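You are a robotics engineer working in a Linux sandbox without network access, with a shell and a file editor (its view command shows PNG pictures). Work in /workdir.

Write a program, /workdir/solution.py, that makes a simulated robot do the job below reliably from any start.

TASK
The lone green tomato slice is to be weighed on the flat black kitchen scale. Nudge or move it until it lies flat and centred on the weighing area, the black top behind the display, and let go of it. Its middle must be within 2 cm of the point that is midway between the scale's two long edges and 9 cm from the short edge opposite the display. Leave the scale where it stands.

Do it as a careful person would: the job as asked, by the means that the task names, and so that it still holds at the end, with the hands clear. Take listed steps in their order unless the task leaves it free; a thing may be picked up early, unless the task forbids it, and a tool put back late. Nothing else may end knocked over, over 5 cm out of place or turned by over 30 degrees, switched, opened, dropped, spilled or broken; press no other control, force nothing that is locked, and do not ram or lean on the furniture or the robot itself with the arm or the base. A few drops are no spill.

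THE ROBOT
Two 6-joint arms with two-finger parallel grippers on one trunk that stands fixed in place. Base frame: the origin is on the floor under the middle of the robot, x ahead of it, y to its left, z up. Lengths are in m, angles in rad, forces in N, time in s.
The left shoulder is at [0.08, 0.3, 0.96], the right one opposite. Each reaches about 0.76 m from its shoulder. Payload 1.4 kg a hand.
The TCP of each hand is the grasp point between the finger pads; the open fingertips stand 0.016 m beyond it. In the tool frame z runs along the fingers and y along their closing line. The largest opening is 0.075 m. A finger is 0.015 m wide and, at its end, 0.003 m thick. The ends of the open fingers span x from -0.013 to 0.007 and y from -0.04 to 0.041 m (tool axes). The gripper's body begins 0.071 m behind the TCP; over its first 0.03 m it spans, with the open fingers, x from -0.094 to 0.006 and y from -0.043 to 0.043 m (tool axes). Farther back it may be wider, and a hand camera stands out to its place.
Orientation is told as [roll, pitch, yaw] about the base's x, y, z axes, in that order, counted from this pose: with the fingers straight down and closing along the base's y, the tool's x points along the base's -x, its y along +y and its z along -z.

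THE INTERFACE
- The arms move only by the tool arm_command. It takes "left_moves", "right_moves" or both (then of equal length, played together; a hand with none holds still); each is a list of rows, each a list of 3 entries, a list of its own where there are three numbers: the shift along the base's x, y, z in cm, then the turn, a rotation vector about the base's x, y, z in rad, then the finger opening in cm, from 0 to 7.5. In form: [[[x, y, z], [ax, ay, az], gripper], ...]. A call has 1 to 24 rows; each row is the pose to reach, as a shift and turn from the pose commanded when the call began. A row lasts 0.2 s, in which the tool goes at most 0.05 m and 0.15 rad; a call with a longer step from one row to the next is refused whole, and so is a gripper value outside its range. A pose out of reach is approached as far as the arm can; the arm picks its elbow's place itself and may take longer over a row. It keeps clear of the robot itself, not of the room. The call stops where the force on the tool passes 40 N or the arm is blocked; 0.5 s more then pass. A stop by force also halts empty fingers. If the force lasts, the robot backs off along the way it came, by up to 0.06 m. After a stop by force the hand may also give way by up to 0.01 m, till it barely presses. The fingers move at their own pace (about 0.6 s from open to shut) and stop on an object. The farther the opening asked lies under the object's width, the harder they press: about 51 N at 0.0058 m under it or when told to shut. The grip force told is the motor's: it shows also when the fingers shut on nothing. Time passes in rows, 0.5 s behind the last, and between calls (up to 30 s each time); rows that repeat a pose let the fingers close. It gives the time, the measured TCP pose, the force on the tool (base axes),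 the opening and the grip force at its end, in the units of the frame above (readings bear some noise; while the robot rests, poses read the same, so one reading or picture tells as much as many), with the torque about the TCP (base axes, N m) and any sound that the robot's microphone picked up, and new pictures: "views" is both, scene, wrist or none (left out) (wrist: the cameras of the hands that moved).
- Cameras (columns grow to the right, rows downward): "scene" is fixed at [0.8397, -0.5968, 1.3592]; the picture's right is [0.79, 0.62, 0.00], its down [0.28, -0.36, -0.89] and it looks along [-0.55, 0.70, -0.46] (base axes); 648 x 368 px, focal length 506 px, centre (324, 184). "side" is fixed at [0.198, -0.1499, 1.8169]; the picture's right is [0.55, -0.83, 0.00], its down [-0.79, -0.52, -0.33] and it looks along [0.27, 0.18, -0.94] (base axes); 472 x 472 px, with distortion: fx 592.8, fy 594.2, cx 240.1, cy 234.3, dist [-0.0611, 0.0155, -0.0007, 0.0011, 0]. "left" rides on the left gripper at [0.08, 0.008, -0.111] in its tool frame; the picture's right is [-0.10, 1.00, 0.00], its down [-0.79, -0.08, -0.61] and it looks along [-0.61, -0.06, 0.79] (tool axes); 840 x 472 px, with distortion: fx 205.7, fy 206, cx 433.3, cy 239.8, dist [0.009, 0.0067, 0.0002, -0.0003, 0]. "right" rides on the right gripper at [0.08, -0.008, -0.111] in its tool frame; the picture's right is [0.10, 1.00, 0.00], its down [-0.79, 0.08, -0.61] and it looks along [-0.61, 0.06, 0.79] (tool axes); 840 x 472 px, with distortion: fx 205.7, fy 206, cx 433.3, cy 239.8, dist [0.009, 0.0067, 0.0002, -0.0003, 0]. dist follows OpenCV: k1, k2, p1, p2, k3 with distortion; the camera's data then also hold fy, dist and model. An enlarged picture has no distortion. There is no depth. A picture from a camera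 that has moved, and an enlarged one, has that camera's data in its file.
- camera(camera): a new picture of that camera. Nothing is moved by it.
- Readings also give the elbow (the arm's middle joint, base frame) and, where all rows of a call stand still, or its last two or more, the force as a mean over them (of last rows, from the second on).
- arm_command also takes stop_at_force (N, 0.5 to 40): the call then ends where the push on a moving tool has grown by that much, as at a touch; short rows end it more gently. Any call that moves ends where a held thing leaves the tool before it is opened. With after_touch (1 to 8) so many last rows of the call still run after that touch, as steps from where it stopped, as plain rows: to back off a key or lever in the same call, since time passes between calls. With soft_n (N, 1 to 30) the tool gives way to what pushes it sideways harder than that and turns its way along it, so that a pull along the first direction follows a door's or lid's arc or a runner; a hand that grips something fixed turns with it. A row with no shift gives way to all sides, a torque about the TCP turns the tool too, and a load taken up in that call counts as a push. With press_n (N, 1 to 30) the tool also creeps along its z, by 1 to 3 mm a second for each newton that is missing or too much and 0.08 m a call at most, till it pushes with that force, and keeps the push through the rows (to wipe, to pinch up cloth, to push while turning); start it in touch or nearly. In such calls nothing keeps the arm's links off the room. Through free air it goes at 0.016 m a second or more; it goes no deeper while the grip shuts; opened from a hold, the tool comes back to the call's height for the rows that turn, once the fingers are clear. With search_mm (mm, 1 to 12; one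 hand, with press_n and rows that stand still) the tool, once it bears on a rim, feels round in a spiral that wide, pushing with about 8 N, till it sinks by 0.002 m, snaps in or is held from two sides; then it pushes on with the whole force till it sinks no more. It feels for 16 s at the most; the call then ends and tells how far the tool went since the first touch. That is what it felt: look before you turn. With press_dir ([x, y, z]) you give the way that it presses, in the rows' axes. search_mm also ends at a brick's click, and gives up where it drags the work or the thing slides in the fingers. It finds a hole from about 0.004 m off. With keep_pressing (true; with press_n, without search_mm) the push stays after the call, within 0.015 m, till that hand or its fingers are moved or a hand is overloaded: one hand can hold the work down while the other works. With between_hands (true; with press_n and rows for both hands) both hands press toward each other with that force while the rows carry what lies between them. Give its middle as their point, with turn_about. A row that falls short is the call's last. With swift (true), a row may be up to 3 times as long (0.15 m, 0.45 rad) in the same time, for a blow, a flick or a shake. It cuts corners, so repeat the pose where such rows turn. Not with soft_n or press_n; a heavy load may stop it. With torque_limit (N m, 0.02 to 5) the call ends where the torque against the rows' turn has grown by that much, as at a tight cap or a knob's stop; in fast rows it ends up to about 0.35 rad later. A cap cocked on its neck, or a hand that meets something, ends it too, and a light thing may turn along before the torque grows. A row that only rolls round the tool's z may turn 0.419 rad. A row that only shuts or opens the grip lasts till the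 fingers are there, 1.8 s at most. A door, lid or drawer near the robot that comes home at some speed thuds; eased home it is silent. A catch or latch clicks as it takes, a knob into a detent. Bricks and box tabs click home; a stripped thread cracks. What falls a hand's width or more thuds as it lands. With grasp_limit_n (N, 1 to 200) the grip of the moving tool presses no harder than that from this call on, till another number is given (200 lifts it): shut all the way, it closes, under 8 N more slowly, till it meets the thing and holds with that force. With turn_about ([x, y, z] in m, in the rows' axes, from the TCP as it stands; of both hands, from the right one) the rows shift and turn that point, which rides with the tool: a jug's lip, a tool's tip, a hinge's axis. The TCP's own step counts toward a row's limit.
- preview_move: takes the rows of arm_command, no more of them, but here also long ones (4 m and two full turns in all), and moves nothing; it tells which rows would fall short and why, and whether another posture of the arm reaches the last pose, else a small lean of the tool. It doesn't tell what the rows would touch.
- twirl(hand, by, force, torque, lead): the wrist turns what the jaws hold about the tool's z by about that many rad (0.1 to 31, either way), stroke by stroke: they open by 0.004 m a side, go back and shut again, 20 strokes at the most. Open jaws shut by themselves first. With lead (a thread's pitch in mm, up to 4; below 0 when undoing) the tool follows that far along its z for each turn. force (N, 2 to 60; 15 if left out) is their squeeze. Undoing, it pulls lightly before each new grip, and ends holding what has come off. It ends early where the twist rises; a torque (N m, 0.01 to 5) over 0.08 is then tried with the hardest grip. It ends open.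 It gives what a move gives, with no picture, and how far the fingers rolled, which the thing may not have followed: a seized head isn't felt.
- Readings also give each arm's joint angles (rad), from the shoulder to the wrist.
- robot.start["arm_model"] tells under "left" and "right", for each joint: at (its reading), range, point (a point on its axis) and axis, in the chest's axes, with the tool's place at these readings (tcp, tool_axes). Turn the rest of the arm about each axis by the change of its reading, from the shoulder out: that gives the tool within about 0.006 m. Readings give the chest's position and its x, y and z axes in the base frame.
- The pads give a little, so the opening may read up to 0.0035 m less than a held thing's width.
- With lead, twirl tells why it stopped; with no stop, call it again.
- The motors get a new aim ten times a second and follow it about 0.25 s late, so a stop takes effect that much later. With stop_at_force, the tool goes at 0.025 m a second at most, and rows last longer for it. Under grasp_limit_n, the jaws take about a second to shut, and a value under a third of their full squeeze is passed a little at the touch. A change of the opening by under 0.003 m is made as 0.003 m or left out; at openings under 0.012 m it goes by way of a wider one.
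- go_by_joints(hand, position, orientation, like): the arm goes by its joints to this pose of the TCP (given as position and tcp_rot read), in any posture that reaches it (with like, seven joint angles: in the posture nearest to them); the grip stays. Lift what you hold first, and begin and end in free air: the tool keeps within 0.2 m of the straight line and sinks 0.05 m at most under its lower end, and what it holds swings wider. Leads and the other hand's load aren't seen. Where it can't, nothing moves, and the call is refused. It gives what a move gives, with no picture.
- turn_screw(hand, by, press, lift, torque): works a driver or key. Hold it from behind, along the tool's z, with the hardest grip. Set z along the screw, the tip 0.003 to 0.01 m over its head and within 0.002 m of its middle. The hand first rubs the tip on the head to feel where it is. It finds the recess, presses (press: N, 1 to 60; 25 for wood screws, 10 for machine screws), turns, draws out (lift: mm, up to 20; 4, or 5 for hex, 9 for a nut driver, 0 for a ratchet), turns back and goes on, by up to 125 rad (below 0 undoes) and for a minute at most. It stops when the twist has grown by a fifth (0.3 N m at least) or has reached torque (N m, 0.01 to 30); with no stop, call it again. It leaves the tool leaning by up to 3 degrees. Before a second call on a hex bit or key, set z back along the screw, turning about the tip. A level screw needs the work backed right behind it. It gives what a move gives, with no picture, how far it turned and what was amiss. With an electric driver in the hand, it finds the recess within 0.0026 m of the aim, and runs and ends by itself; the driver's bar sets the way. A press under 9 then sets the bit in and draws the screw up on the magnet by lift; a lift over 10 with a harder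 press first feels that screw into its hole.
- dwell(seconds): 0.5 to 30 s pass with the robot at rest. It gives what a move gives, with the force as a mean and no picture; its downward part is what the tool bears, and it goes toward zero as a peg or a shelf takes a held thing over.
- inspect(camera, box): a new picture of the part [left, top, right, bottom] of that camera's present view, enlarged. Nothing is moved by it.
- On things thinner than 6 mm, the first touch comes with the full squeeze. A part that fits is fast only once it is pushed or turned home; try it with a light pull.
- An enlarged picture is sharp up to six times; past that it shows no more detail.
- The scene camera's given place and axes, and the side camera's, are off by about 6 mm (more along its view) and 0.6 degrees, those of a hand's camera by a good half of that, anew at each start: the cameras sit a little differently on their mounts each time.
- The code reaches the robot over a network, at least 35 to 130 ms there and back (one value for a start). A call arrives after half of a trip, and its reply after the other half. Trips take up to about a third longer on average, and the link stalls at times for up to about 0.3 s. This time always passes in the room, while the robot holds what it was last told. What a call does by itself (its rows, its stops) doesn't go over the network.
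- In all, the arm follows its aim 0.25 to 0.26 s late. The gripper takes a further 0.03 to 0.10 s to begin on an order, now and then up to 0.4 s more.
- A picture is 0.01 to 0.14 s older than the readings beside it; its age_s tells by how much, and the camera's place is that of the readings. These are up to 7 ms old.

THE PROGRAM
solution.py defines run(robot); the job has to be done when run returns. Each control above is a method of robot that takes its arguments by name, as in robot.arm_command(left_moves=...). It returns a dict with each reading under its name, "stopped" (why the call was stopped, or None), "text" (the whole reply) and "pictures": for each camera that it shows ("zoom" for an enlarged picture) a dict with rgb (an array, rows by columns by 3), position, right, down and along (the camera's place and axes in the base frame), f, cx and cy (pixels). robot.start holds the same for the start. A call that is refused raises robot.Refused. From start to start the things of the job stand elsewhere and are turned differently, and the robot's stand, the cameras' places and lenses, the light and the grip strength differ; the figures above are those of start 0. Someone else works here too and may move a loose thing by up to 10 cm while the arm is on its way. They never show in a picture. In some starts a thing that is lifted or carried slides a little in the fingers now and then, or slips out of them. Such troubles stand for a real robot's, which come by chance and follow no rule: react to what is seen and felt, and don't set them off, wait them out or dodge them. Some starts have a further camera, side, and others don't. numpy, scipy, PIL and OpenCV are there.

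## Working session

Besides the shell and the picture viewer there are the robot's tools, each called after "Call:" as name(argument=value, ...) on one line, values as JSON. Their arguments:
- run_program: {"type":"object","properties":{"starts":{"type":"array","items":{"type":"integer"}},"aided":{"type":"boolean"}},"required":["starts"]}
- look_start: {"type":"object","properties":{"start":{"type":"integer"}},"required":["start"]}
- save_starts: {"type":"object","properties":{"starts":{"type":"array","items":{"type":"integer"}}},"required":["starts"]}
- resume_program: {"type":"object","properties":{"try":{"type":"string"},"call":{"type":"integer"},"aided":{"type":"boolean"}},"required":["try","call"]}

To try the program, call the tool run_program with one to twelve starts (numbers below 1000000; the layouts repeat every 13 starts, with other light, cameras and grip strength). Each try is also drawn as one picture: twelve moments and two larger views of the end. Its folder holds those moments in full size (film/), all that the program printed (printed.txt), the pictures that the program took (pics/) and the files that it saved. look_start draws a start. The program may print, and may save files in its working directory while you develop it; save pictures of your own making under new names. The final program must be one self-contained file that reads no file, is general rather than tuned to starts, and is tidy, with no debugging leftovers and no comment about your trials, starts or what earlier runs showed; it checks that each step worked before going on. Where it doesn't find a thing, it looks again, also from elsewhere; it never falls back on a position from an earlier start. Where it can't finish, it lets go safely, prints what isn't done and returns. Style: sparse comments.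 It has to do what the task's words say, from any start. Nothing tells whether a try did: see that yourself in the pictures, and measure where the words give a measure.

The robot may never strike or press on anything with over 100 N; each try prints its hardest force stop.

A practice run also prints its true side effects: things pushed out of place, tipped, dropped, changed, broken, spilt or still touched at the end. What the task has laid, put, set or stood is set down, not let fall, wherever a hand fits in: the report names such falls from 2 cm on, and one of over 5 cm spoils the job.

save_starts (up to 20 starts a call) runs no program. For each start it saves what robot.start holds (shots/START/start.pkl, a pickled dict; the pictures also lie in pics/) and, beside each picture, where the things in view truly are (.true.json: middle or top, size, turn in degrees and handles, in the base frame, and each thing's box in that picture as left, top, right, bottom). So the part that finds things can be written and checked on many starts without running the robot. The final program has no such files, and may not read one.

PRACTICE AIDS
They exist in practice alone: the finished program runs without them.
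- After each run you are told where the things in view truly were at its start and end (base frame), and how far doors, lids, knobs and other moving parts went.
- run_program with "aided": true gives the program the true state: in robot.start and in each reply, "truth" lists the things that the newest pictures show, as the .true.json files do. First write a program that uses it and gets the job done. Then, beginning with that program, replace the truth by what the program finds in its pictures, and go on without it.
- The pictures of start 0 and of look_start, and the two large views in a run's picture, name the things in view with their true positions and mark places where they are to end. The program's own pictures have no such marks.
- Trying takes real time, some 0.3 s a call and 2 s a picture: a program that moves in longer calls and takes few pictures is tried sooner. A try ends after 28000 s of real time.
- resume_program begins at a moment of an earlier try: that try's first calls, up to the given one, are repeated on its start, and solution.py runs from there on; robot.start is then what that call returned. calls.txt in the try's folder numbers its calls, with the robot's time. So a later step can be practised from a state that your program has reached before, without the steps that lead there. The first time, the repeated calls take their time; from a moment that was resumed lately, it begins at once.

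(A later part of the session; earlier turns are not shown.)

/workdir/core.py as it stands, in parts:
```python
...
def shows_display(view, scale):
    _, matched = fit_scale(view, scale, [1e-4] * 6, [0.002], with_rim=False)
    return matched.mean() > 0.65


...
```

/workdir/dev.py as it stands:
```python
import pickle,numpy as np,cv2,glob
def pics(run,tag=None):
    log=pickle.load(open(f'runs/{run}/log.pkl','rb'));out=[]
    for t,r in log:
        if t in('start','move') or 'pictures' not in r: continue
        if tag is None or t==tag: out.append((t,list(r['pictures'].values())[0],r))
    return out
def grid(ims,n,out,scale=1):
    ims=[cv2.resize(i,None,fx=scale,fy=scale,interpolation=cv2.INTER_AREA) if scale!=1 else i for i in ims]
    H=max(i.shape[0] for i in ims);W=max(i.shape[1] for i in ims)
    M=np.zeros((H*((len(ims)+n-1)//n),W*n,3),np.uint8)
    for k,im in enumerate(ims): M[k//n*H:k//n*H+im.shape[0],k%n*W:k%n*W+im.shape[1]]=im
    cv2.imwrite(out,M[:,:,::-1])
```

View /workdir/tmp/m1.png

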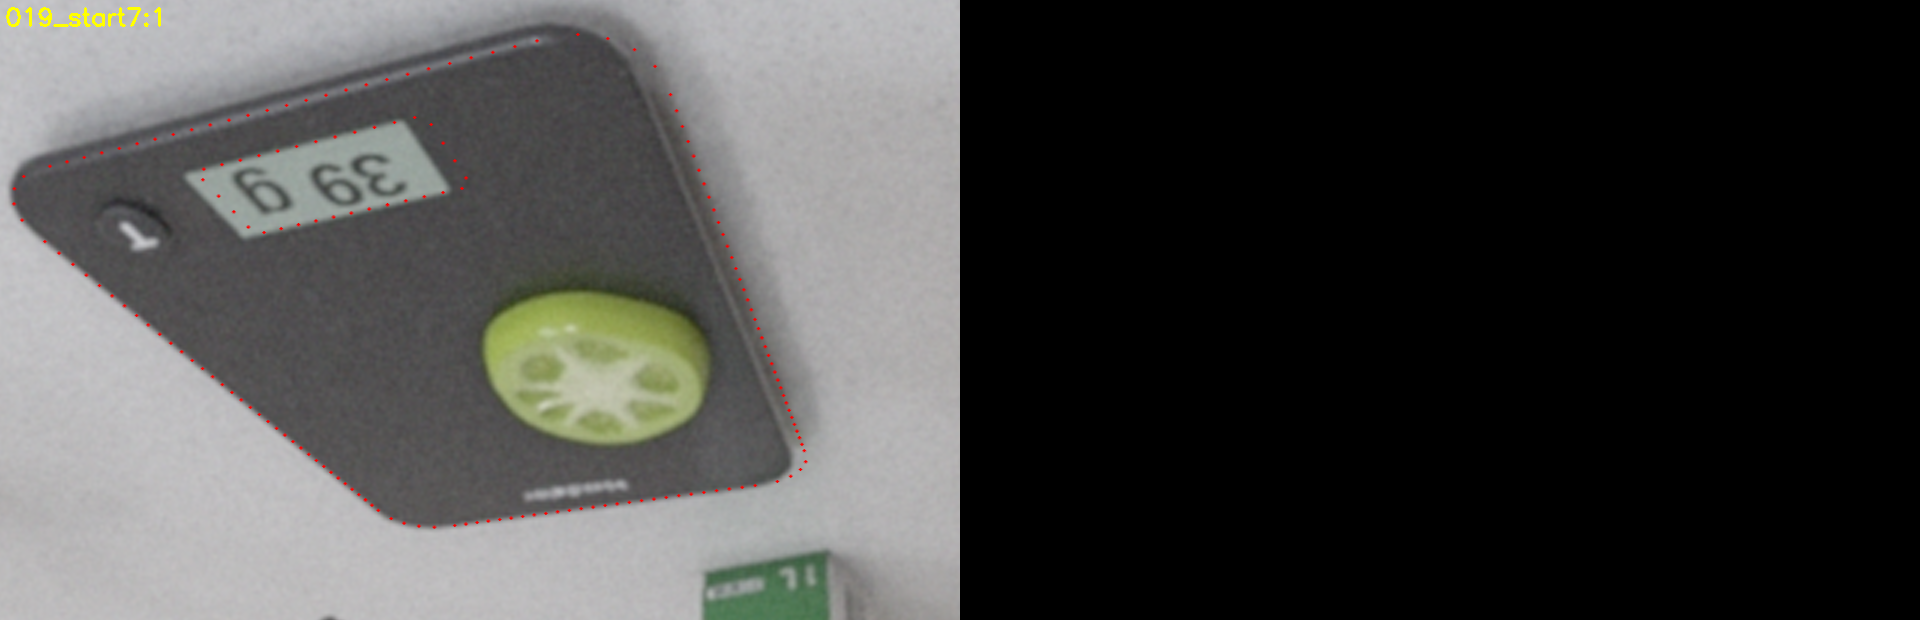

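```bash
cd /workdir && wc -l core.py && sed -n 1,380p core.py
```

```text
740 core.py
"""Centre the green tomato slice on the weighing area of the kitchen scale.

The arm's readings are too coarse for a slice that nearly fills the open gripper, so every
step is steered by the hand camera, which sees fingertips, slice and scale in one picture.
"""
from copy import copy

import cv2
import numpy as np
from scipy.ndimage import gaussian_filter1d
from scipy.spatial.transform import Rotation

UP = np.array([0.0, 0.0, 1.0])
FINGERS_DOWN = np.diag([-1.0, 1.0, -1.0])

# Scale frame: origin in the middle of the top, x away from the display, z up.
SCALE_HALF = np.array([0.110, 0.085])
SCALE_CORNER = 0.020
SCALE_HEIGHT = 0.018
DISPLAY_MIDDLE = np.array([-0.0859, 0.0, 0.0])
DISPLAY_HALF = np.array([0.0123, 0.0306])
TARE_BUTTON = np.array([-0.086, -0.055, 0.0])
SLICE_RADIUS = 0.034
SLICE_HALF_HEIGHT = 0.0055
GOAL = np.array([SCALE_HALF[0] - 0.09, 0.0, SLICE_HALF_HEIGHT])

# Height and radius of the slice's lower rim, waist and upper rim.
SLICE_RINGS = ((-SLICE_HALF_HEIGHT, 0.0332), (0.0, 0.0342), (SLICE_HALF_HEIGHT, 0.0330))

# Tool frame. The edge is a fingertip's silhouette, with y counted outward from its pad.
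FINGER_EDGE = np.array([[-0.0362, 0.0, -0.020], [-0.0072, 0.0, 0.016], [0.0047, 0.0, 0.016],
                        [0.0047, 0.0027, 0.016], [0.0053, 0.0065, -0.008]])
FINGER_ROOT = np.array([0.006, 0.034, -0.045])
GRIP_POINT = np.array([0.0005, 0.0, 0.0137])
OPEN = 0.075
SLIDING_GRIP = 0.062  # squeezes the soft slice with about 1 N
LIFTING_GRIP = 0.059  # about 2 N; much tighter would crush it

# How far each joint's command must lead before friction lets the joint move.
JOINT_PLAY = np.array([0.004, 0.016, 0.013, 0.010, 0.005, 0.004])
WORK_BOX = [213, 8, 653, 257]
FINGER_BOX = [345, 178, 520, 277]

CENTRED = 0.008
ACCEPTABLE = 0.015
ATTEMPTS = 6


class Retry(Exception):
    """This attempt failed, but another may work."""


class Blocked(Exception):
    """The arm met something that doesn't give."""


# ---------------------------------------------------------------- geometry

def turn(vector):
    return Rotation.from_rotvec(vector).as_matrix()


def turn_between(start, end):
    return Rotation.from_matrix(end @ start.T).as_rotvec()


def norm(v):
    return np.linalg.norm(v, axis=-1)


def unit(v):
    return v / (norm(v)[..., None] + 1e-12)


def attitude(heading, pitch):
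    """Tool axes with the fingers swung from straight down by pitch toward heading."""
    return turn(heading * UP) @ turn([0.0, -pitch, 0.0]) @ FINGERS_DOWN


class Pose:
    def __init__(self, position, axes=np.eye(3)):
        self.p = np.asarray(position, float)
        self.R = np.asarray(axes, float)

    def to_base(self, points):
        return np.asarray(points) @ self.R.T + self.p

    def from_base(self, points):
        return (np.asarray(points) - self.p) @ self.R

    def carrying(self, inner):
        return Pose(self.to_base(inner.p), self.R @ inner.R)

    def seen_from(self, outer):
        return Pose(outer.from_base(self.p), outer.R.T @ self.R)

    def nudged(self, step):
        return self.carrying(Pose(step[:3], turn(step[3:])))

    def toward(self, other, share):
        return Pose(self.p + share * (other.p - self.p),
                    turn(share * turn_between(self.R, other.R)) @ self.R)


def ahead_of(axes):
    """The level direction in which a hand with these axes points."""
    return unit(np.cross(axes[:, 1], UP))


def way_out(axes):
    """Up and back between the fingers, a way that stays within the wrist's range."""
    return UP - 0.5 * ahead_of(axes)


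def gripping_at(point, axes):
    return Pose(point - axes @ GRIP_POINT, axes)


# ---------------------------------------------------------------- pictures

class View:
    """A picture together with its camera."""

    def __init__(self, picture, pose=None):
        self.rgb = np.asarray(picture["rgb"], np.float32)
        self.size = np.array(self.rgb.shape[1::-1])
        axes = np.array([picture[k] for k in ("right", "down", "along")], float).T
        self.pose = pose or Pose(picture["position"], Rotation.from_matrix(axes).as_matrix())
        self.f = np.array([picture["f"], picture.get("fy") or picture["f"]], float)
        self.centre = np.array([picture["cx"], picture["cy"]]) - 0.5
        self.dist = np.zeros(5) if picture.get("dist") is None else np.asarray(picture["dist"])
        self.hidden = np.zeros(self.rgb.shape[:2], np.uint8)

        colour = white_balanced(cv2.GaussianBlur(self.rgb, (0, 0), 0.8))
        hue, saturation, value = cv2.split(cv2.cvtColor(colour, cv2.COLOR_RGB2HSV))
        self.grey = colour.mean(2)
        self.shade = 80 * np.log(self.grey + 10)
        self.chroma = colour[..., 1] - colour[..., 2]
        self.lime = np.uint8((hue > 60) & (hue < 105) & (saturation > 0.25) & (value > 55))

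    def depth(self, points):
        return self.pose.from_base(points)[..., 2]

    def distortion(self, xy):
        r2 = np.minimum((xy ** 2).sum(-1, keepdims=True), 9.0)
        return 1 + self.dist[0] * r2 + self.dist[1] * r2 ** 2

    def project(self, points):
        local = self.pose.from_base(points)
        xy = local[..., :2] / np.maximum(local[..., 2:], 1e-3)
        return xy * self.distortion(xy) * self.f + self.centre

    def ray(self, pixel):
        seen = xy = (np.asarray(pixel, float) - self.centre) / self.f
        for _ in range(8):
            xy = seen / self.distortion(xy)
        return unit(self.pose.R @ np.append(xy, 1.0))

    def shows(self, points):
        uv = self.project(points)
        inside = (uv > 3).all(-1) & (uv < self.size - 4).all(-1) & (self.depth(points) > 0.01)
        return inside & (sample(self.hidden, uv) == 0)

    def hide(self, points):
        mask = np.zeros_like(self.hidden)
        cv2.fillConvexPoly(mask, cv2.convexHull(np.int32(self.project(points).round())), 255)
        self.hidden = self.hidden | cv2.dilate(mask, np.ones((9, 9), np.uint8))


def white_balanced(rgb):
    pixels = rgb[::3, ::3].reshape(-1, 3)
    top = pixels.max(1)
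    pale = pixels[(pixels.min(1) > 0.7 * top) & (top < 250)]
    if len(pale) < 200:
        return rgb
    white = np.median(pale[pale[:, 1] >= np.percentile(pale[:, 1], 75)], 0)
    return rgb * np.float32(white.mean() / white)


def sample(image, uv):
    places = np.float32(uv).reshape(-1, uv.shape[-2], 2)
    values = cv2.remap(image, places, None, cv2.INTER_LINEAR, borderMode=cv2.BORDER_REPLICATE)
    return values.reshape(uv.shape[:-1])


def find_edges(image, uv, normals, reach):
    """Offset along each normal of the steepest rise within reach, and that rise's height."""
    span = np.ceil(reach.max()) + 4
    t = np.arange(-span, span + 0.25, 0.5)
    profile = sample(image, uv[:, None] + t[:, None] * normals[:, None])
    slope = gaussian_filter1d(profile, 1.5, axis=1, order=1)
    fade = (1 - 0.5 * (t / reach[:, None]) ** 2) * (np.abs(t) <= reach[:, None])
    k = np.clip((slope * fade).argmax(1), 6, len(t) - 7)
    rows = np.arange(len(uv))
    a, b, c = slope[rows, k - 1], slope[rows, k], slope[rows, k + 1]
    fine = np.clip(0.5 * (a - c) / np.minimum(a - 2 * b + c, -1e-6), -1, 1)
    return t[k] + 0.5 * fine, profile[rows, k + 6] - profile[rows, k - 6]


def fit_outline(view, image, guess, outline, spread, reaches):
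    """Move the pose from guess, by about spread at most, until the outline lies on edges.

    outline(pose) gives the thing's edge points, with the edge's direction and the direction
    to its brighter side. Returns the pose and which of the points in view matched.
    """
    pose, stiffness = guess, np.diag(1 / np.square(spread))
    for reach in reaches:
        points, along, brighter = outline(pose)
        shown = view.shows(pose.to_base(points))
        if shown.sum() < 12:
            return guess, np.zeros(1, bool)
        points, along, brighter = points[shown], along[shown], brighter[shown]
        uv, ahead, beside = view.project(
            pose.to_base([points, points + 1e-4 * along, points + 1e-4 * brighter]))
        normals = unit(ahead - uv)[:, ::-1] * [1, -1]
        normals *= np.sign((normals * (beside - uv)).sum(1, keepdims=True))
        pixel = view.depth(pose.to_base(points)) / view.f[0]
        offset, rise = find_edges(image, uv, normals, np.clip(reach / pixel, 2.0, 60.0))
        edges = uv + offset[:, None] * normals
        strong = rise > max(12.0, 0.25 * np.percentile(rise, 80))

        def misses(trial):
            return ((view.project(trial.to_base(points)) - edges) * normals).sum(1) * pixel

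        for _ in range(4):
            miss = misses(pose)
            slopes = np.array([misses(pose.nudged(d)) - miss for d in 1e-5 * np.eye(6)]) / 1e-5
            weight = strong / (1 + (miss / np.maximum(0.3 * reach, 0.7 * pixel)) ** 2) / 0.002 ** 2
            drift = np.array([pose.p - guess.p, turn_between(guess.R, pose.R)]) @ pose.R
            pose = pose.nudged(-np.linalg.solve(
                (slopes * weight) @ slopes.T + stiffness,
                slopes @ (weight * miss) + stiffness @ drift.ravel()))
    return pose, strong & (np.abs(misses(pose)) < np.maximum(0.0015, 1.2 * pixel))


# ---------------------------------------------------------------- the slice

def slice_body():
    angles = np.radians(np.arange(0, 360, 5))
    return np.vstack([np.c_[r * np.cos(angles), r * np.sin(angles), np.full(len(angles), z)]
                      for z, r in SLICE_RINGS])


def fit_slice(view, guess, body, spread=0.1):
    """Middle of the level slice near guess, and a score from 0 to 1 for shape and colour."""

    def outline(pose):
        uv = np.float32(view.project(pose.to_base(body)))
        hull = body[cv2.convexHull(uv, returnPoints=False).ravel()]
        return hull, unit(np.roll(hull, 1, 0) - np.roll(hull, -1, 0)), -unit(hull)

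    pose, matched = fit_outline(view, view.chroma, Pose(guess), outline,
                                [spread] * 3 + [1e-4] * 3, (0.010, 0.006, 0.004))
    green = sample(view.lime, view.project(pose.to_base(0.85 * body))).mean()
    whole = view.shows(pose.to_base(body)).mean()
    return pose.p, matched.mean() * whole * min(1.0, 2 * green)


def follow_slice(view, guess, body):
    """Like fit_slice, but keeps the range, which a low view of an uneven slice tells badly."""
    place, score = fit_slice(view, guess, body, 0.002)
    eye = view.pose.p
    return eye + norm(guess - eye) * unit(place - eye), score


def find_slices(view):
    """Scored places of the lime-green patches, ranged by the slice's width; best first."""
    mask = cv2.morphologyEx(view.lime, cv2.MORPH_CLOSE, np.ones((3, 3), np.uint8))
    contours, _ = cv2.findContours(mask, cv2.RETR_EXTERNAL, cv2.CHAIN_APPROX_NONE)
    found = []
    for contour in sorted(contours, key=cv2.contourArea, reverse=True)[:10]:
        if cv2.contourArea(contour) < 25:
            break
        rays = np.array([view.ray(pixel) for pixel in cv2.convexHull(contour)[:, 0]])
        half_angle = np.arccos((rays @ rays.T).min()) / 2 + 0.5 / view.f[0]
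        middle = view.ray(cv2.minAreaRect(contour)[0])
        distance = SLICE_RADIUS / np.sin(half_angle)
        found.append(fit_slice(view, view.pose.p + distance * middle, slice_body()))
    return sorted(found, key=lambda place: -place[1])


# ---------------------------------------------------------------- the scale

def rounded_rectangle(half, radius):
    """Points round it and their outward normals."""
    points, normals = [], []
    corners = np.array([[1, 1], [-1, 1], [-1, -1], [1, -1]]) * (half - radius)
    for k, corner in enumerate(corners):
        side = corners[(k + 1) % 4] - corner
        count = int(norm(side) / 0.005)
        arc = [(0.0, k + part) for part in (0.2, 0.4, 0.6, 0.8) if radius > 0]
        for share, quarter in arc + [((i + 0.5) / count, k + 1) for i in range(count)]:
            normal = np.array([np.cos(quarter * np.pi / 2), np.sin(quarter * np.pi / 2)])
            points.append([*(corner + share * side + radius * normal), 0.0])
            normals.append([*normal, 0.0])
    return np.array(points), np.array(normals)


def fit_scale(view, guess, spread, reaches, with_rim=True):
    rim, outward = rounded_rectangle(SCALE_HALF, SCALE_CORNER)
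    window, away = rounded_rectangle(DISPLAY_HALF, 0.0)

    # A side that faces the camera shows its shadow instead of a clean edge.
    clean = with_rim & (((guess.from_base(view.pose.p) - rim) * outward).sum(1) < 0)
    brighter = np.vstack([outward[clean], -away])
    outline = np.vstack([rim[clean], window + DISPLAY_MIDDLE]), np.cross(UP, brighter), brighter
    return fit_outline(view, view.shade, guess, lambda pose: outline, spread, reaches)


def shows_display(view, scale):
    _, matched = fit_scale(view, scale, [1e-4] * 6, [0.002], with_rim=False)
    return matched.mean() > 0.65


def find_scale(view, near):
    """Search the level plane through near for a dark plate with a lit display."""
    cell = 0.005
    grid = np.dstack(np.meshgrid(*2 * [cell * np.arange(-70, 71)], [0.0]))
    ground = near + grid
    shown = view.shows(ground)
    plan = np.log(sample(view.grey, view.project(ground)) + 10)
    plan = np.float32(np.where(shown, plan - np.log(np.median(view.grey) / 2 + 10), 0))

    peaks = []
    for axes in turn(np.radians(np.arange(0, 180, 10))[:, None] * UP):
        outside = (np.abs(grid[35:-35, 35:-35] @ axes)[..., :2] - SCALE_HALF).max(-1)
        plate, border = outside < 0, (outside >= 0) & (outside < 0.025)
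        pattern = border / border.sum() - plate / plate.sum()
        score = cv2.filter2D(plan, -1, pattern, borderType=cv2.BORDER_CONSTANT)
        peaks.append((score.max(), Pose(ground.reshape(-1, 3)[score.argmax()], axes)))

    best, most = None, 40
    for _, scale in sorted(peaks, key=lambda peak: -peak[0])[:4]:
        for yaw in (0.0, np.pi, np.pi):
            scale, matched = fit_scale(view, scale.nudged([0, 0, 0, 0, 0, yaw]),
                                       (0.05, 0.05, 0.03, 0.1, 0.1, 0.2),
                                       (0.025, 0.018, 0.012, 0.008, 0.005, 0.003, 0.002))
            fits = scale.R[2, 2] > np.cos(0.25) and matched.mean() > 0.7
            if fits and matched.sum() > most and shows_display(view, scale):
                best, most = scale, matched.sum()
    return best


def over_scale(point, margin=0.0):
    return (np.abs(point[:2]) < SCALE_HALF + margin).all()


def resting_height(point):
    """Height in the scale's frame of a slice's middle when it lies below this point."""
    return GOAL[2] - (0.0 if over_scale(point) else SCALE_HEIGHT)


# ---------------------------------------------------------------- the hand

def both_fingers(points, opening):
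    return [(points + [0, opening / 2, 0]) * [1, side, 1] for side in (-1, 1)]


def fit_fingers(view, tool, opening):
    points, along, brighter = [], [], []
    for edge in both_fingers(FINGER_EDGE, opening):
        for a, b in zip(edge, edge[1:]):
            count = max(1, int(norm(b - a) / 0.0015))
            outward = -np.sign(a[1]) * np.cross(b - a, tool.from_base(view.pose.p) - a)
            points += [a + (b - a) * (i + 0.5) / count for i in range(count)]
            along += count * [unit(b - a)]
            brighter += count * [unit(outward)]
    outline = np.array([points, along, brighter])
    return fit_outline(view, view.grey, tool, lambda pose: outline, [0.004] * 6,
                       (0.010, 0.006, 0.003, 0.002))


class Arm:
    """Kinematics of one arm."""

    def __init__(self, start, side):
        model = start["arm_model"][side]
        chest = Pose(start["chest position"], np.transpose(start["chest axes"]))
        limits = np.array(model["range"])
        moving = limits[:, 1] > limits[:, 0]
```

```bash
cd /workdir && sed -n 380,800p core.py
```

```text
        moving = limits[:, 1] > limits[:, 0]
        self.limits = limits[moving].T + [[0.06], [-0.06]]
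        self.rest = np.array(model["at"])[moving]
        self.points = chest.to_base(np.array(model["point"])[moving])
        self.axes = unit(np.array(model["axis"])[moving] @ chest.R.T)
        self.tool = chest.carrying(Pose(
            model["tcp"], Rotation.from_matrix(np.transpose(model["tool_axes"])).as_matrix()))

    def chain(self, joints):
        link, points, axes = Pose(np.zeros(3)), [], []
        for point, axis, R in zip(self.points, self.axes,
                                  turn(self.axes * (joints - self.rest)[:, None])):
            points.append(link.to_base(point))
            axes.append(link.R @ axis)
            link = link.carrying(Pose(point - R @ point, R))
        return link.carrying(self.tool), np.array(points), np.array(axes)

    def solve(self, target, joints):
        """Joint angles nearest to the target pose, and whether they reach it."""
        for _ in range(60):
            tool, points, axes = self.chain(joints)
            error = np.r_[target.p - tool.p, 0.2 * turn_between(tool.R, target.R)]
            if norm(error) < 5e-5:
                break
            slopes = np.c_[np.cross(axes, tool.p - points), 0.2 * axes]
            step = slopes @ np.linalg.solve(slopes.T @ slopes + 1e-4 * np.eye(6), error)
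            joints = np.clip(joints + step * min(1.0, 0.3 / np.abs(step).max()), *self.limits)
        return joints, norm(error) < 1e-3

    def bearing(self, point):
        """Heading and distance of a point from the shoulder's upright axis."""
        x, y, _ = point - self.points[0]
        return np.arctan2(y, x), np.hypot(x, y)


class Hand:
    """Moves one arm, making up for its joints' play, and takes its camera's pictures."""

    def __init__(self, robot, side):
        self.robot, self.side = robot, side
        self.arm = Arm(robot.start, side)
        self.joints = self.arm.rest
        self.skew = np.eye(3)
        self.grip = OPEN
        self.update(robot.start)
        self.forget_command()
        self.mount = View(robot.start["pictures"][side]).pose.seen_from(self.reading)
        self.calibrated = False

    @property
    def pose(self):
        """The reading, turned by the tilt error that the camera has found in it."""
        return Pose(self.reading.p, self.skew @ self.reading.R)

    def update(self, reply):
        angles = Rotation.from_euler("xyz", reply[f"{self.side}_tcp_rot"])
        self.reading = Pose(reply[f"{self.side}_position"], angles.as_matrix() @ FINGERS_DOWN)
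        self.opening = reply[f"{self.side}_opening"]
        self.joints, _ = self.arm.solve(self.reading, self.joints)

    def forget_command(self):
        self.command = self.reading
        self.lead = np.zeros(6)
        self.play = np.array([-JOINT_PLAY, JOINT_PLAY])

    def solve(self, target):
        return self.arm.solve(Pose(target.p, self.skew.T @ target.R), self.joints)

    def send(self, poses):
        """Play these rows, and tell whether all of them ran."""
        rows = [[(100 * (pose.p - self.command.p)).tolist(),
                 turn_between(self.command.R, pose.R).tolist(), 100 * self.grip] for pose in poses]
        reply = self.robot.arm_command(**{f"{self.side}_moves": rows})
        self.command = poses[-1]
        self.update(reply)
        stop = reply["stopped"] or ""
        if stop or "out of reach" in reply["text"]:
            self.forget_command()
            if "force" in stop or "blocked" in stop:
                raise Blocked(stop)
            return False
        return True

    def move(self, target, step=0.005):
        """Go there in a straight line, by about step per row, easing in and out."""
        goal = Pose(target.p, self.skew.T @ target.R)
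        length = max(norm(goal.p - self.reading.p) / step,
                     norm(turn_between(self.reading.R, goal.R)) / (3 * step))
        count = int(length) + 3
        start, joints, lead, poses = self.joints, self.joints, self.lead, [self.command]
        for share in (1 - np.cos(np.pi * np.arange(1, count + 1) / count)) / 2:
            before, (joints, _) = joints, self.arm.solve(self.reading.toward(goal, share), joints)
            lead = np.clip(lead + 10 * (joints - before), *self.play)
            last, (pose, _, _) = poses[-1], self.arm.chain(joints + lead)
            parts = 1 + int(max(norm(pose.p - last.p) / 0.04,
                                norm(turn_between(last.R, pose.R)) / 0.12))
            poses += [last.toward(pose, (i + 1) / parts) for i in range(parts)]
        poses = poses[1:] + poses[-1:]
        for i in range(0, len(poses), 24):
            if not self.send(poses[i:i + 24]):
                return

        # Where a joint was led as far as its play, what it still trails by corrects that play.
        self.lead = joints + lead - self.joints
        led = self.play == lead
        self.play += 0.6 * led * (self.lead - self.play)
        self.play = np.clip(self.play, np.outer([-2.5, 0.1], JOINT_PLAY),
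                            np.outer([-0.1, 2.5], JOINT_PLAY))

    def shift(self, offset, step=0.005):
        self.move(Pose(self.pose.p + offset, self.pose.R), step)

        """A grip this light can be taken for a lost hold, which ends the call early."""
        self.grip = opening
        for _ in range(3):
            self.send(3 * [self.command])

    def picture(self, box=None):
        if box is None:
            picture = self.robot.camera(camera=self.side)["pictures"][self.side]
        else:
            picture = self.robot.inspect(camera=self.side, box=box)["pictures"]["zoom"]
        return View(picture, self.pose.carrying(self.mount))

    def calibrate(self):
        """Find how the camera sits on its mount from where it sees the fingertips."""
        view = self.picture(FINGER_BOX)
        tool, matched = fit_fingers(view, self.pose, self.opening)
        if matched.mean() > 0.7:
            self.mount, self.calibrated = view.pose.seen_from(tool), True


# ---------------------------------------------------------------- the job

class Job:
    def __init__(self, robot):
        self.robot = robot
        self.hand = None
        self.slice = None
        self.scale = None
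        self.held = None

    def spot_slice(self, pictures):
        """Rough place of the slice from the fixed cameras, or None."""
        found = [place for name in ("side", "scene") if name in pictures
                 for place in find_slices(View(pictures[name]))
                 if place[1] > 0.75 and 0.1 < place[0][0] < 1.0 and abs(place[0][1]) < 1.0]
        return max(found, key=lambda place: place[1])[0] if found else None

    def raise_a_hand(self):
        """Draw the better-placed hand back from the counter's edge and up over it."""
        hands = [Hand(self.robot, side) for side in ("right", "left")]
        if self.slice is not None:
            hands.sort(key=lambda hand: hand.arm.bearing(self.slice)[1])
            hands = hands[:1] + [h for h in hands[1:] if h.arm.bearing(self.slice)[1] < 0.66]
        for hand in hands:
            try:
                hand.shift([-0.03, 0.0, 0.0], 0.01)
                hand.shift([0.0, 0.0, 0.09], 0.015)
            except Blocked:
                if hand is hands[-1]:
                    raise
            else:
                self.hand = hand
                return

    def go_to_lookout(self, point, swing=0.0, higher=0.0):
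        heading, distance = self.hand.arm.bearing(point)
        outward = turn((heading + swing) * UP)[:, 0]
        place = self.hand.arm.points[0] + np.clip(distance - 0.19, 0.3, 0.45) * outward
        place[2] = point[2] + 0.16 + higher
        self.hand.move(Pose(place, attitude(heading + swing, np.radians(35))), 0.018)

    def survey(self):
        """Find slice and scale afresh from above, looking from several places if need be."""
        for swing, higher in ((0, 0), (0.2, 0.03), (-0.2, 0.03), (0.55, 0.06), (-0.55, 0.06)):
            if self.slice is None or swing:
                names = [n for n in ("side", "scene") if n in self.robot.start["pictures"]]
                spotted = self.spot_slice(
                    {n: self.robot.camera(camera=n)["pictures"][n] for n in names})
                self.slice = self.slice if spotted is None else spotted
            ahead = self.hand.arm.points[0] + [0.5, 0.0, 0.02]
            self.go_to_lookout(ahead if self.slice is None else self.slice, swing, higher)
            if not self.hand.calibrated:
                self.hand.calibrate()
            if self.hand.calibrated and any(map(self.recognise, (WORK_BOX, None))):
                return
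        raise Retry("the slice and the scale weren't both found")

    def recognise(self, box):
        """Search one picture of the hand's camera for the scale and the slice lying flat."""
        view = self.hand.picture(box)
        for place, score in find_slices(view):
            if score < 0.4 or norm(place - view.pose.p) > 0.6:
                continue
            scale = find_scale(self.masked(view, place), place - SLICE_HALF_HEIGHT * UP)
            if scale is None:
                continue
            self.level(view, scale)
            place, score = fit_slice(view, self.scale.to_base(scale.from_base(place)), slice_body())

            # From afar, the surface under the slice gives its range better than its width does.
            eye, seen = self.scale.from_base([view.pose.p, place])
            sight = (seen - eye) / (seen - eye)[2]
            height = resting_height(seen + (GOAL[2] - seen[2]) * sight)
            if score > 0.5 and abs(height - seen[2]) < 0.015:
                self.slice = self.scale.to_base(seen + (height - seen[2]) * sight)
                return True
        return False

    def masked(self, view, place):
        """The view with the fingers and a slice at this place left out."""
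        view = copy(view)
        view.hide(place + 1.1 * slice_body())
        for finger in both_fingers(np.vstack([FINGER_EDGE, FINGER_ROOT]), self.hand.opening):
            view.hide(self.hand.pose.to_base(finger))
        return view

    def level(self, view, scale):
        """The scale is level, so any tilt that it seems to have is the hand's."""
        scale = scale.seen_from(view.pose)
        self.hand.skew = turn(np.cross(view.pose.R @ scale.R[:, 2], UP)) @ self.hand.skew
        view.pose = self.hand.pose.carrying(self.hand.mount)
        self.scale = view.pose.carrying(scale)

    def slice_shape(self):
        """The slice's body, squashed as far as the fingers are shut on it."""
        body, across = slice_body(), self.hand.pose.R[:, 1]
        squash = max(0.0, 1 - self.hand.opening / (2 * SLICE_RADIUS))
        return body - squash * np.outer(body @ across, across)

    def look(self):
        """Follow scale and slice from close by."""
        view = self.hand.picture(WORK_BOX)
        if self.held is not None:
            self.slice = self.hand.pose.to_base(self.held)
        scale, matched = fit_scale(self.masked(view, self.slice), self.scale,
                                   (0.01, 0.01, 0.01, 0.03, 0.03, 0.03),
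                                   (0.016, 0.010, 0.006, 0.003, 0.002))
        if matched.mean() < 0.5:
            raise Retry("the scale is no longer where it was")
        lying = self.scale.from_base(self.slice)
        self.level(view, scale)

        held = self.held is not None
        self.slice = self.hand.pose.to_base(self.held) if held else self.scale.to_base(lying)
        seen, score = follow_slice(view, self.slice, self.slice_shape())
        if score < 0.5:
            raise Retry("the slice is no longer where it was")
        moved, self.slice = norm(seen - self.slice), seen
        if moved > 0.006:
            raise Retry("the slice has slipped" if held else "the slice has moved")

    def off_centre(self):
        return norm(self.scale.from_base(self.slice) - GOAL)

    def on_scale(self):
        return over_scale(self.scale.from_base(self.slice))

    def choose_attitude(self):
        """The steepest reachable hand whose fingers clear the tare button and the scale's rim."""
        heading, _ = self.hand.arm.bearing(self.slice)
        goal = self.scale.to_base(GOAL)
        to_goal = turn((self.hand.arm.bearing(goal)[0] - heading) * UP)
        margin = 0.008 * UP + 0.008 * turn(heading * UP)[:, 0]
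        for swing in np.radians([0, 15, -15, 30, -30, 45, -45]):
            sides = np.outer([-0.039, 0.039], turn((heading + swing) * UP)[:, 1])
            tips = self.scale.from_base(np.linspace(self.slice + sides, goal + sides, 20))
            if self.on_scale() and norm((tips - TARE_BUTTON)[..., :2]).min() < 0.021:
                continue
            if not self.on_scale() and any(over_scale(tip, 0.008) for tip in tips[0]):
                continue
            for pitch in np.radians(np.arange(30, 52)):
                axes = attitude(heading + swing, pitch)
                if all(self.hand.solve(gripping_at(point + margin, R))[1]
                       for point, R in ((self.slice, axes), (goal, to_goal @ axes))):
                    return axes, to_goal @ axes
        raise Retry("no clear way to take the slice is within reach")

    def steer(self, aim, tolerance, step=0.005):
        """Move and look until the hand is at aim(), within tolerance ahead, across and up."""
        for _ in range(6):
            self.hand.move(aim(), step)
            self.look()
            pose, target = self.hand.pose, aim()
            miss = pose.to_base(GRIP_POINT) - target.to_base(GRIP_POINT)
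            miss = np.array([ahead_of(target.R), target.R[:, 1], UP]) @ miss
            if (np.abs(miss) < tolerance).all() and abs(pose.R[2, 1]) < 0.025:
                return
            step = min(step, 0.005)
        raise Retry("the hand doesn't settle where it should")

    def take_hold(self, axes):
        def over_slice(height):
            offset = height * way_out(axes) - 0.003 * ahead_of(axes)
            return lambda: gripping_at(self.slice + offset, axes)

        self.steer(over_slice(0.06), (0.02, 0.02, 0.02), 0.012)
        self.steer(over_slice(0.024), (0.006, 0.002, 0.009))
        self.steer(over_slice(0.0), (0.003, 0.004, 0.003), 0.004)
        self.hand.set_grip(SLIDING_GRIP if self.on_scale() else LIFTING_GRIP)
        self.held = self.hand.pose.from_base(self.slice) * [1, 0, 1]
        if self.hand.opening > 2 * SLICE_RADIUS:
            raise Retry("the fingers didn't close on the slice")
        self.look()

    def bring_to_goal(self, axes):
        """Slide the slice there; one that lies beside the scale is lifted over the rim."""
        def slice_to(place, R):
            return lambda: Pose(self.scale.to_base(place) - R @ self.held, R)

        if not self.on_scale():
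            lifted = np.append(self.scale.from_base(self.slice)[:2], GOAL[2] + 0.012)
            self.steer(slice_to(lifted, self.hand.pose.R), (0.01, 0.01, 0.004), 0.004)
            self.steer(slice_to(GOAL + 0.012 * UP, axes), (0.02, 0.02, 0.02), 0.007)
        self.steer(slice_to(GOAL, axes), (0.004, 0.004, 0.003), 0.004)

    def let_go(self):
        """Set down whatever is still held, open the fingers and draw them away."""
        if self.held is not None:
            local, self.held = self.scale.from_base(self.slice), None
            gap = local[2] - resting_height(local)
            if gap > 0.004:
                self.hand.shift(-gap * UP)
        if self.hand.grip < OPEN:
            self.hand.set_grip(OPEN)
        if self.scale and self.scale.from_base(self.hand.pose.p)[2] < 0.06:
            self.hand.shift(0.05 * way_out(self.hand.pose.R), 0.007)

    def do(self):
        self.slice = self.spot_slice(self.robot.start["pictures"])
        self.raise_a_hand()
        for attempt in range(ATTEMPTS + 1):
            try:
                self.survey()
                allowed = CENTRED if attempt < 3 else ACCEPTABLE
                if self.off_centre() < allowed:
                    return print(f"Done: the slice lies {100 * self.off_centre():.1f} cm "
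                                 "from the middle of the weighing area.")
                if attempt < ATTEMPTS:
                    at_slice, at_goal = self.choose_attitude()
                    self.take_hold(at_slice)
                    self.bring_to_goal(at_goal)
            except Retry as trouble:
                print(f"Looking again: {trouble}.")
            self.let_go()
        print("Not done: the slice wasn't seen lying centred on the weighing area.")


def run(robot):
    job = Job(robot)
    try:
        job.do()
    except (Blocked, Retry, robot.Refused) as trouble:
        print(f"Not done: the slice isn't centred on the scale ({trouble}).")
        if job.hand:
            try:
                job.let_go()
            except (Blocked, Retry, robot.Refused):
                print("The hand couldn't be drawn clear.")
```

```bash
cd /workdir && cat devtail.py build.sh t24.py t25.py rep.py hook1.py; ls runs
```

```text
# ======== development instrumentation
import pickle, os, sys, traceback, builtins
np.set_printoptions(linewidth=200, suppress=True, precision=1)
LOG = []
OPTS = dict(__OPTS__)
DBG = []
def dbg(*a): DBG.append(' '.join(str(x) for x in a))
def print(*a): builtins.print(*a); dbg('##', *a)
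_run, _move, _look, _rec, _pic, _grip, _fs, _fsc = run, Hand.move, Job.look, Job.recognise, Hand.picture, Hand.set_grip, fit_slice, fit_scale
LAST = {}
class Spy:
    def __init__(s, r):
        s.r = r; s.Refused = r.Refused; s.start = dict(r.start); s.truth = None
        s.start['pictures'] = {k: v for k, v in r.start['pictures'].items() if k not in OPTS.get('blind', ())}
    def __getattr__(s, n):
        def f(**k):
            rep = getattr(s.r, n)(**k); s.last = rep
            if rep.get('truth'): s.truth = rep['truth']
            if rep.get('stopped'): dbg('   STOP', rep['stopped'][:90])
            if 'out of reach' in rep['text']: dbg('   REACH', [l for l in rep['text'].split('\n') if 'reach' in l or 'commanded' in l])
            if 'sound' in rep['text'] or 'heard' in rep['text']: dbg('   SOUND', [l for l in rep['text'].split('\n') if 'sound' in l or 'heard' in l])
            return rep
        return f
def fit_slice(*a):
    r = _fs(*a); LAST.setdefault('s', []).append(round(float(r[1]), 2)); return r
def fit_scale(*a, **k):
    r = _fsc(*a, **k); LAST['m'] = f'{r[1].sum()}/{len(r[1])}'; return r
def move(s, target, step=0.005):
    p0 = s.pose; q0 = s.joints
    try: _move(s, target, step)
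    finally:
        dbg('  move', (target.p - p0.p) * 1e3, 'err', (s.pose.p - target.p) * 1e3, np.degrees(turn_between(target.R, s.pose.R)), 'dq', (s.joints - q0) * 1e3, 'lead', s.lead * 1e3, 't', s.robot.last.get('t'))
def pic(s, box=None):
    r = _pic(s, box); LAST.clear(); LAST['view'] = r
    p = list(s.robot.last['pictures'].values())[0]
    J = JOB[0]
    LOG.append(dict(pic=p, cam=(r.pose.p, r.pose.R), hand=(s.pose.p, s.pose.R), opening=s.opening, box=box, truth=s.robot.truth,
                    scale=J.scale and (J.scale.p, J.scale.R), slice=J.slice, held=J.held))
    return r
def report(s, tag, sk):
    if s.scale is None: return dbg(' ' + tag, 'nothing')
    view = LAST['view']
    h = s.hand.pose; a = h.R[:, 1]; F = np.array([np.cross(a, UP), a, UP])
    t = ''
    if s.robot.truth:
        T = {x['name']: x for x in s.robot.truth}
        if 'kitchen scale' in T and 'green tomato slice' in T:
            sc = T['kitchen scale']; S = Pose(np.array(sc['centre']) + 0.009 * UP, turn(np.radians(sc['yaw'] + 90) * UP))
            LAST['true'] = S.from_base(T['green tomato slice']['centre'])
            t = f"TRUE {LAST['true'] * 1e3} g-T {F @ (h.to_base(GRIP_POINT) - s.scale.to_base(LAST['true'])) * 1e3} tilt {T['green tomato slice']['tilt']}"
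    LOG[-1].update(fit_scale=(s.scale.p, s.scale.R), fit_slice=s.slice, fit_cam=(view.pose.p, view.pose.R), body=s.slice_shape())
    dbg(f' {tag}{len(LOG) - 1} g-s', F @ (h.to_base(GRIP_POINT) - s.slice) * 1e3, 'roll %.1f pitch %.1f' % (np.degrees(h.R[2, 1]), np.degrees(np.arccos(-h.R[2, 2]))),
          'sl', s.scale.from_base(s.slice) * 1e3, t, LAST.get('s', [])[-2:], LAST.get('m'))
def look(s):
    sk = s.hand.skew
    try: _look(s)
    finally: report(s, 'look', sk)
def rec(s, box):
    sk = s.hand.skew; r = _rec(s, box); report(s, 'far' if r else 'FARFAIL', sk); return r
def grip(s, o):
    _grip(s, o); dbg(' grip', o, s.opening, s.robot.last[s.side + '_gripper_force'])
JOB = []
_init = Job.__init__
def init(s, r): _init(s, r); JOB.append(s)
Hand.move, Job.look, Job.recognise, Hand.picture, Hand.set_grip, Job.__init__ = move, look, rec, pic, grip, init
#HOOK
def run(robot):
    try: _run(Spy(robot))
    except Exception: traceback.print_exc(file=sys.stdout)
    pickle.dump(LOG, open('log.pkl', 'wb'))
    open('debug.txt', 'w').write('\n'.join(DBG) + '\n')
#!/bin/bash
# usage: build.sh [opts] [hookfile]  -> instrumented solution.py ;  build.sh final -> plain
if [ "$1" = final ]; then cp core.py solution.py; else (cat core.py; sed -e "s/__OPTS__/$1/" -e "/^#HOOK/r ${2:-/dev/null}" devtail.py) > solution.py; fi
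python -c "import ast;ast.parse(open('solution.py').read())"
import core,sys,time
from core import *
from dev import *
from multiprocessing import Pool
np.set_printoptions(linewidth=200,suppress=True,precision=1)
def truth(T):
    T={t['name']:t for t in T};sc=T['kitchen scale'];S=Pose(np.array(sc['centre'])+[0,0,0.009],turn(np.radians(sc['yaw']+90)*UP));return S,np.array(T['green tomato slice']['centre'])
def prep(c):
    name,pic,cam,T,hand=c
    v=View(pic,cam and Pose(*cam));p,score=find_slices(v)[0]
    if hand:
        for f in both_fingers(np.vstack([FINGER_EDGE,FINGER_ROOT]),hand[1]): v.hide(Pose(*hand[0]).to_base(f))
    v.hide(p+1.1*slice_body());return v,p
G=[]
f0=core.fit_scale
def f(view,guess,spread,reaches,with_rim=True):
    r=f0(view,guess,spread,reaches,with_rim);G.append((guess,r[0],with_rim));return r
core.fit_scale=f
def one(c):
    G.clear();v,p=prep(c);t0=time.time()
    P=find_scale(v,p-0.0055*UP);dt=time.time()-t0
    if P is None: return c[0],None,None,None,dt
    first=P.from_base(G[0][0].p)[:2]*1e3;hits=sum(norm(r.p-P.p)<0.003 and r.R[:,0]@P.R[:,0]>0.99 for g,r,w in G if w)
    S,sl=truth(c[3])
    C=Pose(v.pose.p,turn(np.cross(P.R[:,2],UP))@v.pose.R);P=C.carrying(P.seen_from(v.pose));p=C.to_base(v.pose.from_base(p));v.pose=C;v.hidden[:]=0
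    p,score=fit_slice(v,p,slice_body());eye,seen=P.from_base([C.p,p]);sight=(seen-eye)/(seen-eye)[2];h=resting_height(seen+(GOAL[2]-seen[2])*sight)
    return c[0],(seen+(h-seen[2])*sight-S.from_base(sl))[:2]*1e3,first,hits,dt,(seen[2]-h)*1e3,score
if __name__=='__main__':
    C=pickle.load(open('tmp/far.pkl','rb'))
    with Pool(2) as P: R=P.map(one,C)
    ok=[r for r in R if r[1] is not None]
    print('n',len(R),'fail',[r[0] for r in R if r[1] is None]);print('bad',[(r[0],r[1]) for r in ok if norm(r[1])>4.5])
    print('err rms',np.sqrt(np.mean([norm(r[1])**2 for r in ok])),'first guess off',np.percentile([norm(r[2]) for r in ok],[50,90,100]),'hits',np.bincount([r[3] for r in ok]),'t',np.mean([r[4] for r in R]))
    print('dz',np.percentile([r[5] for r in ok],[0,5,50,95,100]),'score',np.percentile([r[6]*100 for r in ok],[0,5,50]))
from t24 import *
f1=core.fit_scale
def f2(view,guess,spread,reaches,with_rim=True):
    r=f1(view,guess,spread,reaches,with_rim)
    if V: print('  ',with_rim,r[0].p*1e3,np.degrees(turn_between(np.eye(3),r[0].R)),r[1].sum(),len(r[1]))
    return r
core.fit_scale=f2;V=True
def draw(c):
    v,p=prep(c);print(c[0])
    S=find_scale(v,p-0.0055*UP);v.hidden[:]=0
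    K=3
    im=cv2.resize((255*(v.rgb/255)**0.65).astype(np.uint8),None,fx=K,fy=K,interpolation=cv2.INTER_CUBIC)
    def pts(P,col):
        for q in (v.project(P)[v.shows(P)]+.5)*K-.5: cv2.circle(im,tuple(np.round(q*16).astype(int)),16,col,-1,cv2.LINE_AA,4)
    if S: pts(S.to_base(rounded_rectangle(SCALE_HALF,SCALE_CORNER)[0]),(255,0,0));pts(S.to_base(rounded_rectangle(DISPLAY_HALF,0)[0]+DISPLAY_MIDDLE),(255,0,0))
    c_=(v.project(S.p if S else p)*K).astype(int);x=int(np.clip(c_[0]-480,0,im.shape[1]-960));y=int(np.clip(c_[1]-360,0,im.shape[0]-620))
    im=im[y:y+620,x:x+960].copy();cv2.putText(im,c[0],(5,25),0,.8,(255,255,0),2);return im
C={c[0]:c for c in pickle.load(open('tmp/far.pkl','rb'))}
grid([draw(C[n]) for n in sys.argv[1:]],2,'tmp/m1.png')
import sys,glob,re
for d in sorted(glob.glob(f'runs/{sys.argv[1]}_start*'),key=lambda d:int(d.split('start')[1])):
    L=open(d+'/debug.txt').read().split('\n')
    looks=[l for l in L if l.startswith((' look',' far'))]
    print(d,len(looks),'looks',[l.strip()[:50] for l in L if not l.startswith((' look','  move',' far',' grip 0.075')) and l.strip()])
    if len(sys.argv)>2:
        on=False
        for i,l in enumerate(L):
            if l.startswith(' grip 0.0') and '0.075' not in l[:12]:
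                on=True;print('    ',[x for x in L[:i] if x.startswith(' look')][-1][:170])
            if on and l.startswith((' look',' far')): print('    ',l[:170])
            if l.startswith(' far'): on=False
def truelook(s):
    try: look(s)
    except Retry: pass
    s.slice = s.scale.to_base(LAST['true'] + 0.0003 * UP)
    if s.held is not None: s.held = s.hand.pose.from_base(s.slice)
def gT(s):
    h = s.hand.pose; a = h.R[:, 1]; F = np.array([np.cross(a, UP), a, UP])
    return F @ (h.to_base(GRIP_POINT) - s.slice) * 1e3
def do(s):
    s.slice = s.spot_slice(s.robot.start["pictures"]); s.raise_a_hand(); s.survey()
    axes, _ = s.choose_attitude()
    s.steer(lambda: gripping_at(s.slice + 0.06 * way_out(axes), axes), (0.02, 0.02, 0.02), 0.012)
    Job.look = truelook
    for off, steps in OPTS['cases']:
        try:
            s.steer(lambda: gripping_at(s.slice + 0.024 * way_out(axes), axes), (0.006, 0.002, 0.009))
            s.steer(lambda: gripping_at(s.slice + 0.001 * UP + off * 1e-3 * ahead_of(axes), axes), (0.002, 0.004, 0.002), 0.004)
            a = gT(s); f = []
            for w in steps:
                s.hand.grip = w * 1e-3; s.hand.send(3 * [s.hand.command]); f.append((round(s.hand.opening * 1e3, 1), s.robot.last[s.hand.side + '_gripper_force']))
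            s.hand.send(3 * [s.hand.command]); f.append((round(s.hand.opening * 1e3, 1), s.robot.last[s.hand.side + '_gripper_force']))
            s.held = s.hand.pose.from_base(s.slice); s.look(); b = gT(s)
            s.hand.shift(0.011 * UP, 0.004); s.look(); c = gT(s)
            s.hand.shift(0.015 * axes[:, 1], 0.007); s.hand.shift(-0.015 * axes[:, 1], 0.007); s.look(); d = gT(s)
            dbg('CASE', off, steps, a, b, c, d, f)
            gap = s.gap_under(s.slice); s.held = None
            if gap > 0.002: s.hand.shift(-gap * UP, 0.004)
            s.hand.grip = OPEN; s.hand.send(3 * [s.hand.command]); s.hand.shift(0.024 * way_out(axes)); s.look()
        except Retry as e: dbg('CASE', off, e)
    s.let_go()
Job.do = do
006_start0
007_start0
007_start1
007_start10
007_start11
007_start12
007_start2
007_start3
007_start4
007_start5
007_start6
007_start7
007_start9
008_start15
008_start2
008_start28
008_start41
008_start54
009_start15
009_start2
009_start28
009_start41
009_start54
010_start0
011_start0
012_start0
012_start1
012_start10
012_start11
012_start12
012_start3
012_start4
012_start5
012_start6
012_start7
012_start8
012_start9
013_start0
014_start0
015_start0
016_start0
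016_start5
016_start7
016_start9
017_start0
017_start9
018_start11
018_start13
018_start3
018_start5
019_start0
019_start1
019_start10
019_start11
019_start12
019_start3
019_start4
019_start5
019_start6
019_start7
019_start8
019_start9
```

```bash
cd /workdir && python - <<'E'
s=open('core.py').read()
old='''    best, most = None, 40
'''
new='''    best, most = None, 0.7
'''
assert old in s; s=s.replace(old,new)
old='''            fits = scale.R[2, 2] > np.cos(0.25) and matched.mean() > 0.7
            if fits and matched.sum() > most and shows_display(view, scale):
                best, most = scale, matched.sum()
'''
new='''            plausible = scale.R[2, 2] > np.cos(0.25) and matched.sum() > 40
            if plausible and matched.mean() > most and shows_display(view, scale):
                best, most = scale, matched.mean()
'''
assert old in s; s=s.replace(old,new)
open('core.py','w').write(s)
E
python t24.py; python t25.py 019_start7:1 019_start3:1 >/dev/null; awk 'length>100' core.py
```

```text
n 97 fail []
bad [('007 5 far', array([ 4.3, -2.9])), ('019_start1:2', array([ 4.3, -2.7]))]
err rms 1.9069915229811898 first guess off [ 8.7 18.3 33.6] hits [ 0  0  2  1 13  1 16 17 47] t 0.17581681615298556
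dz [-2.2 -1.2  1.   3.7  6.9] score [76.3 81.6 88.2]
```

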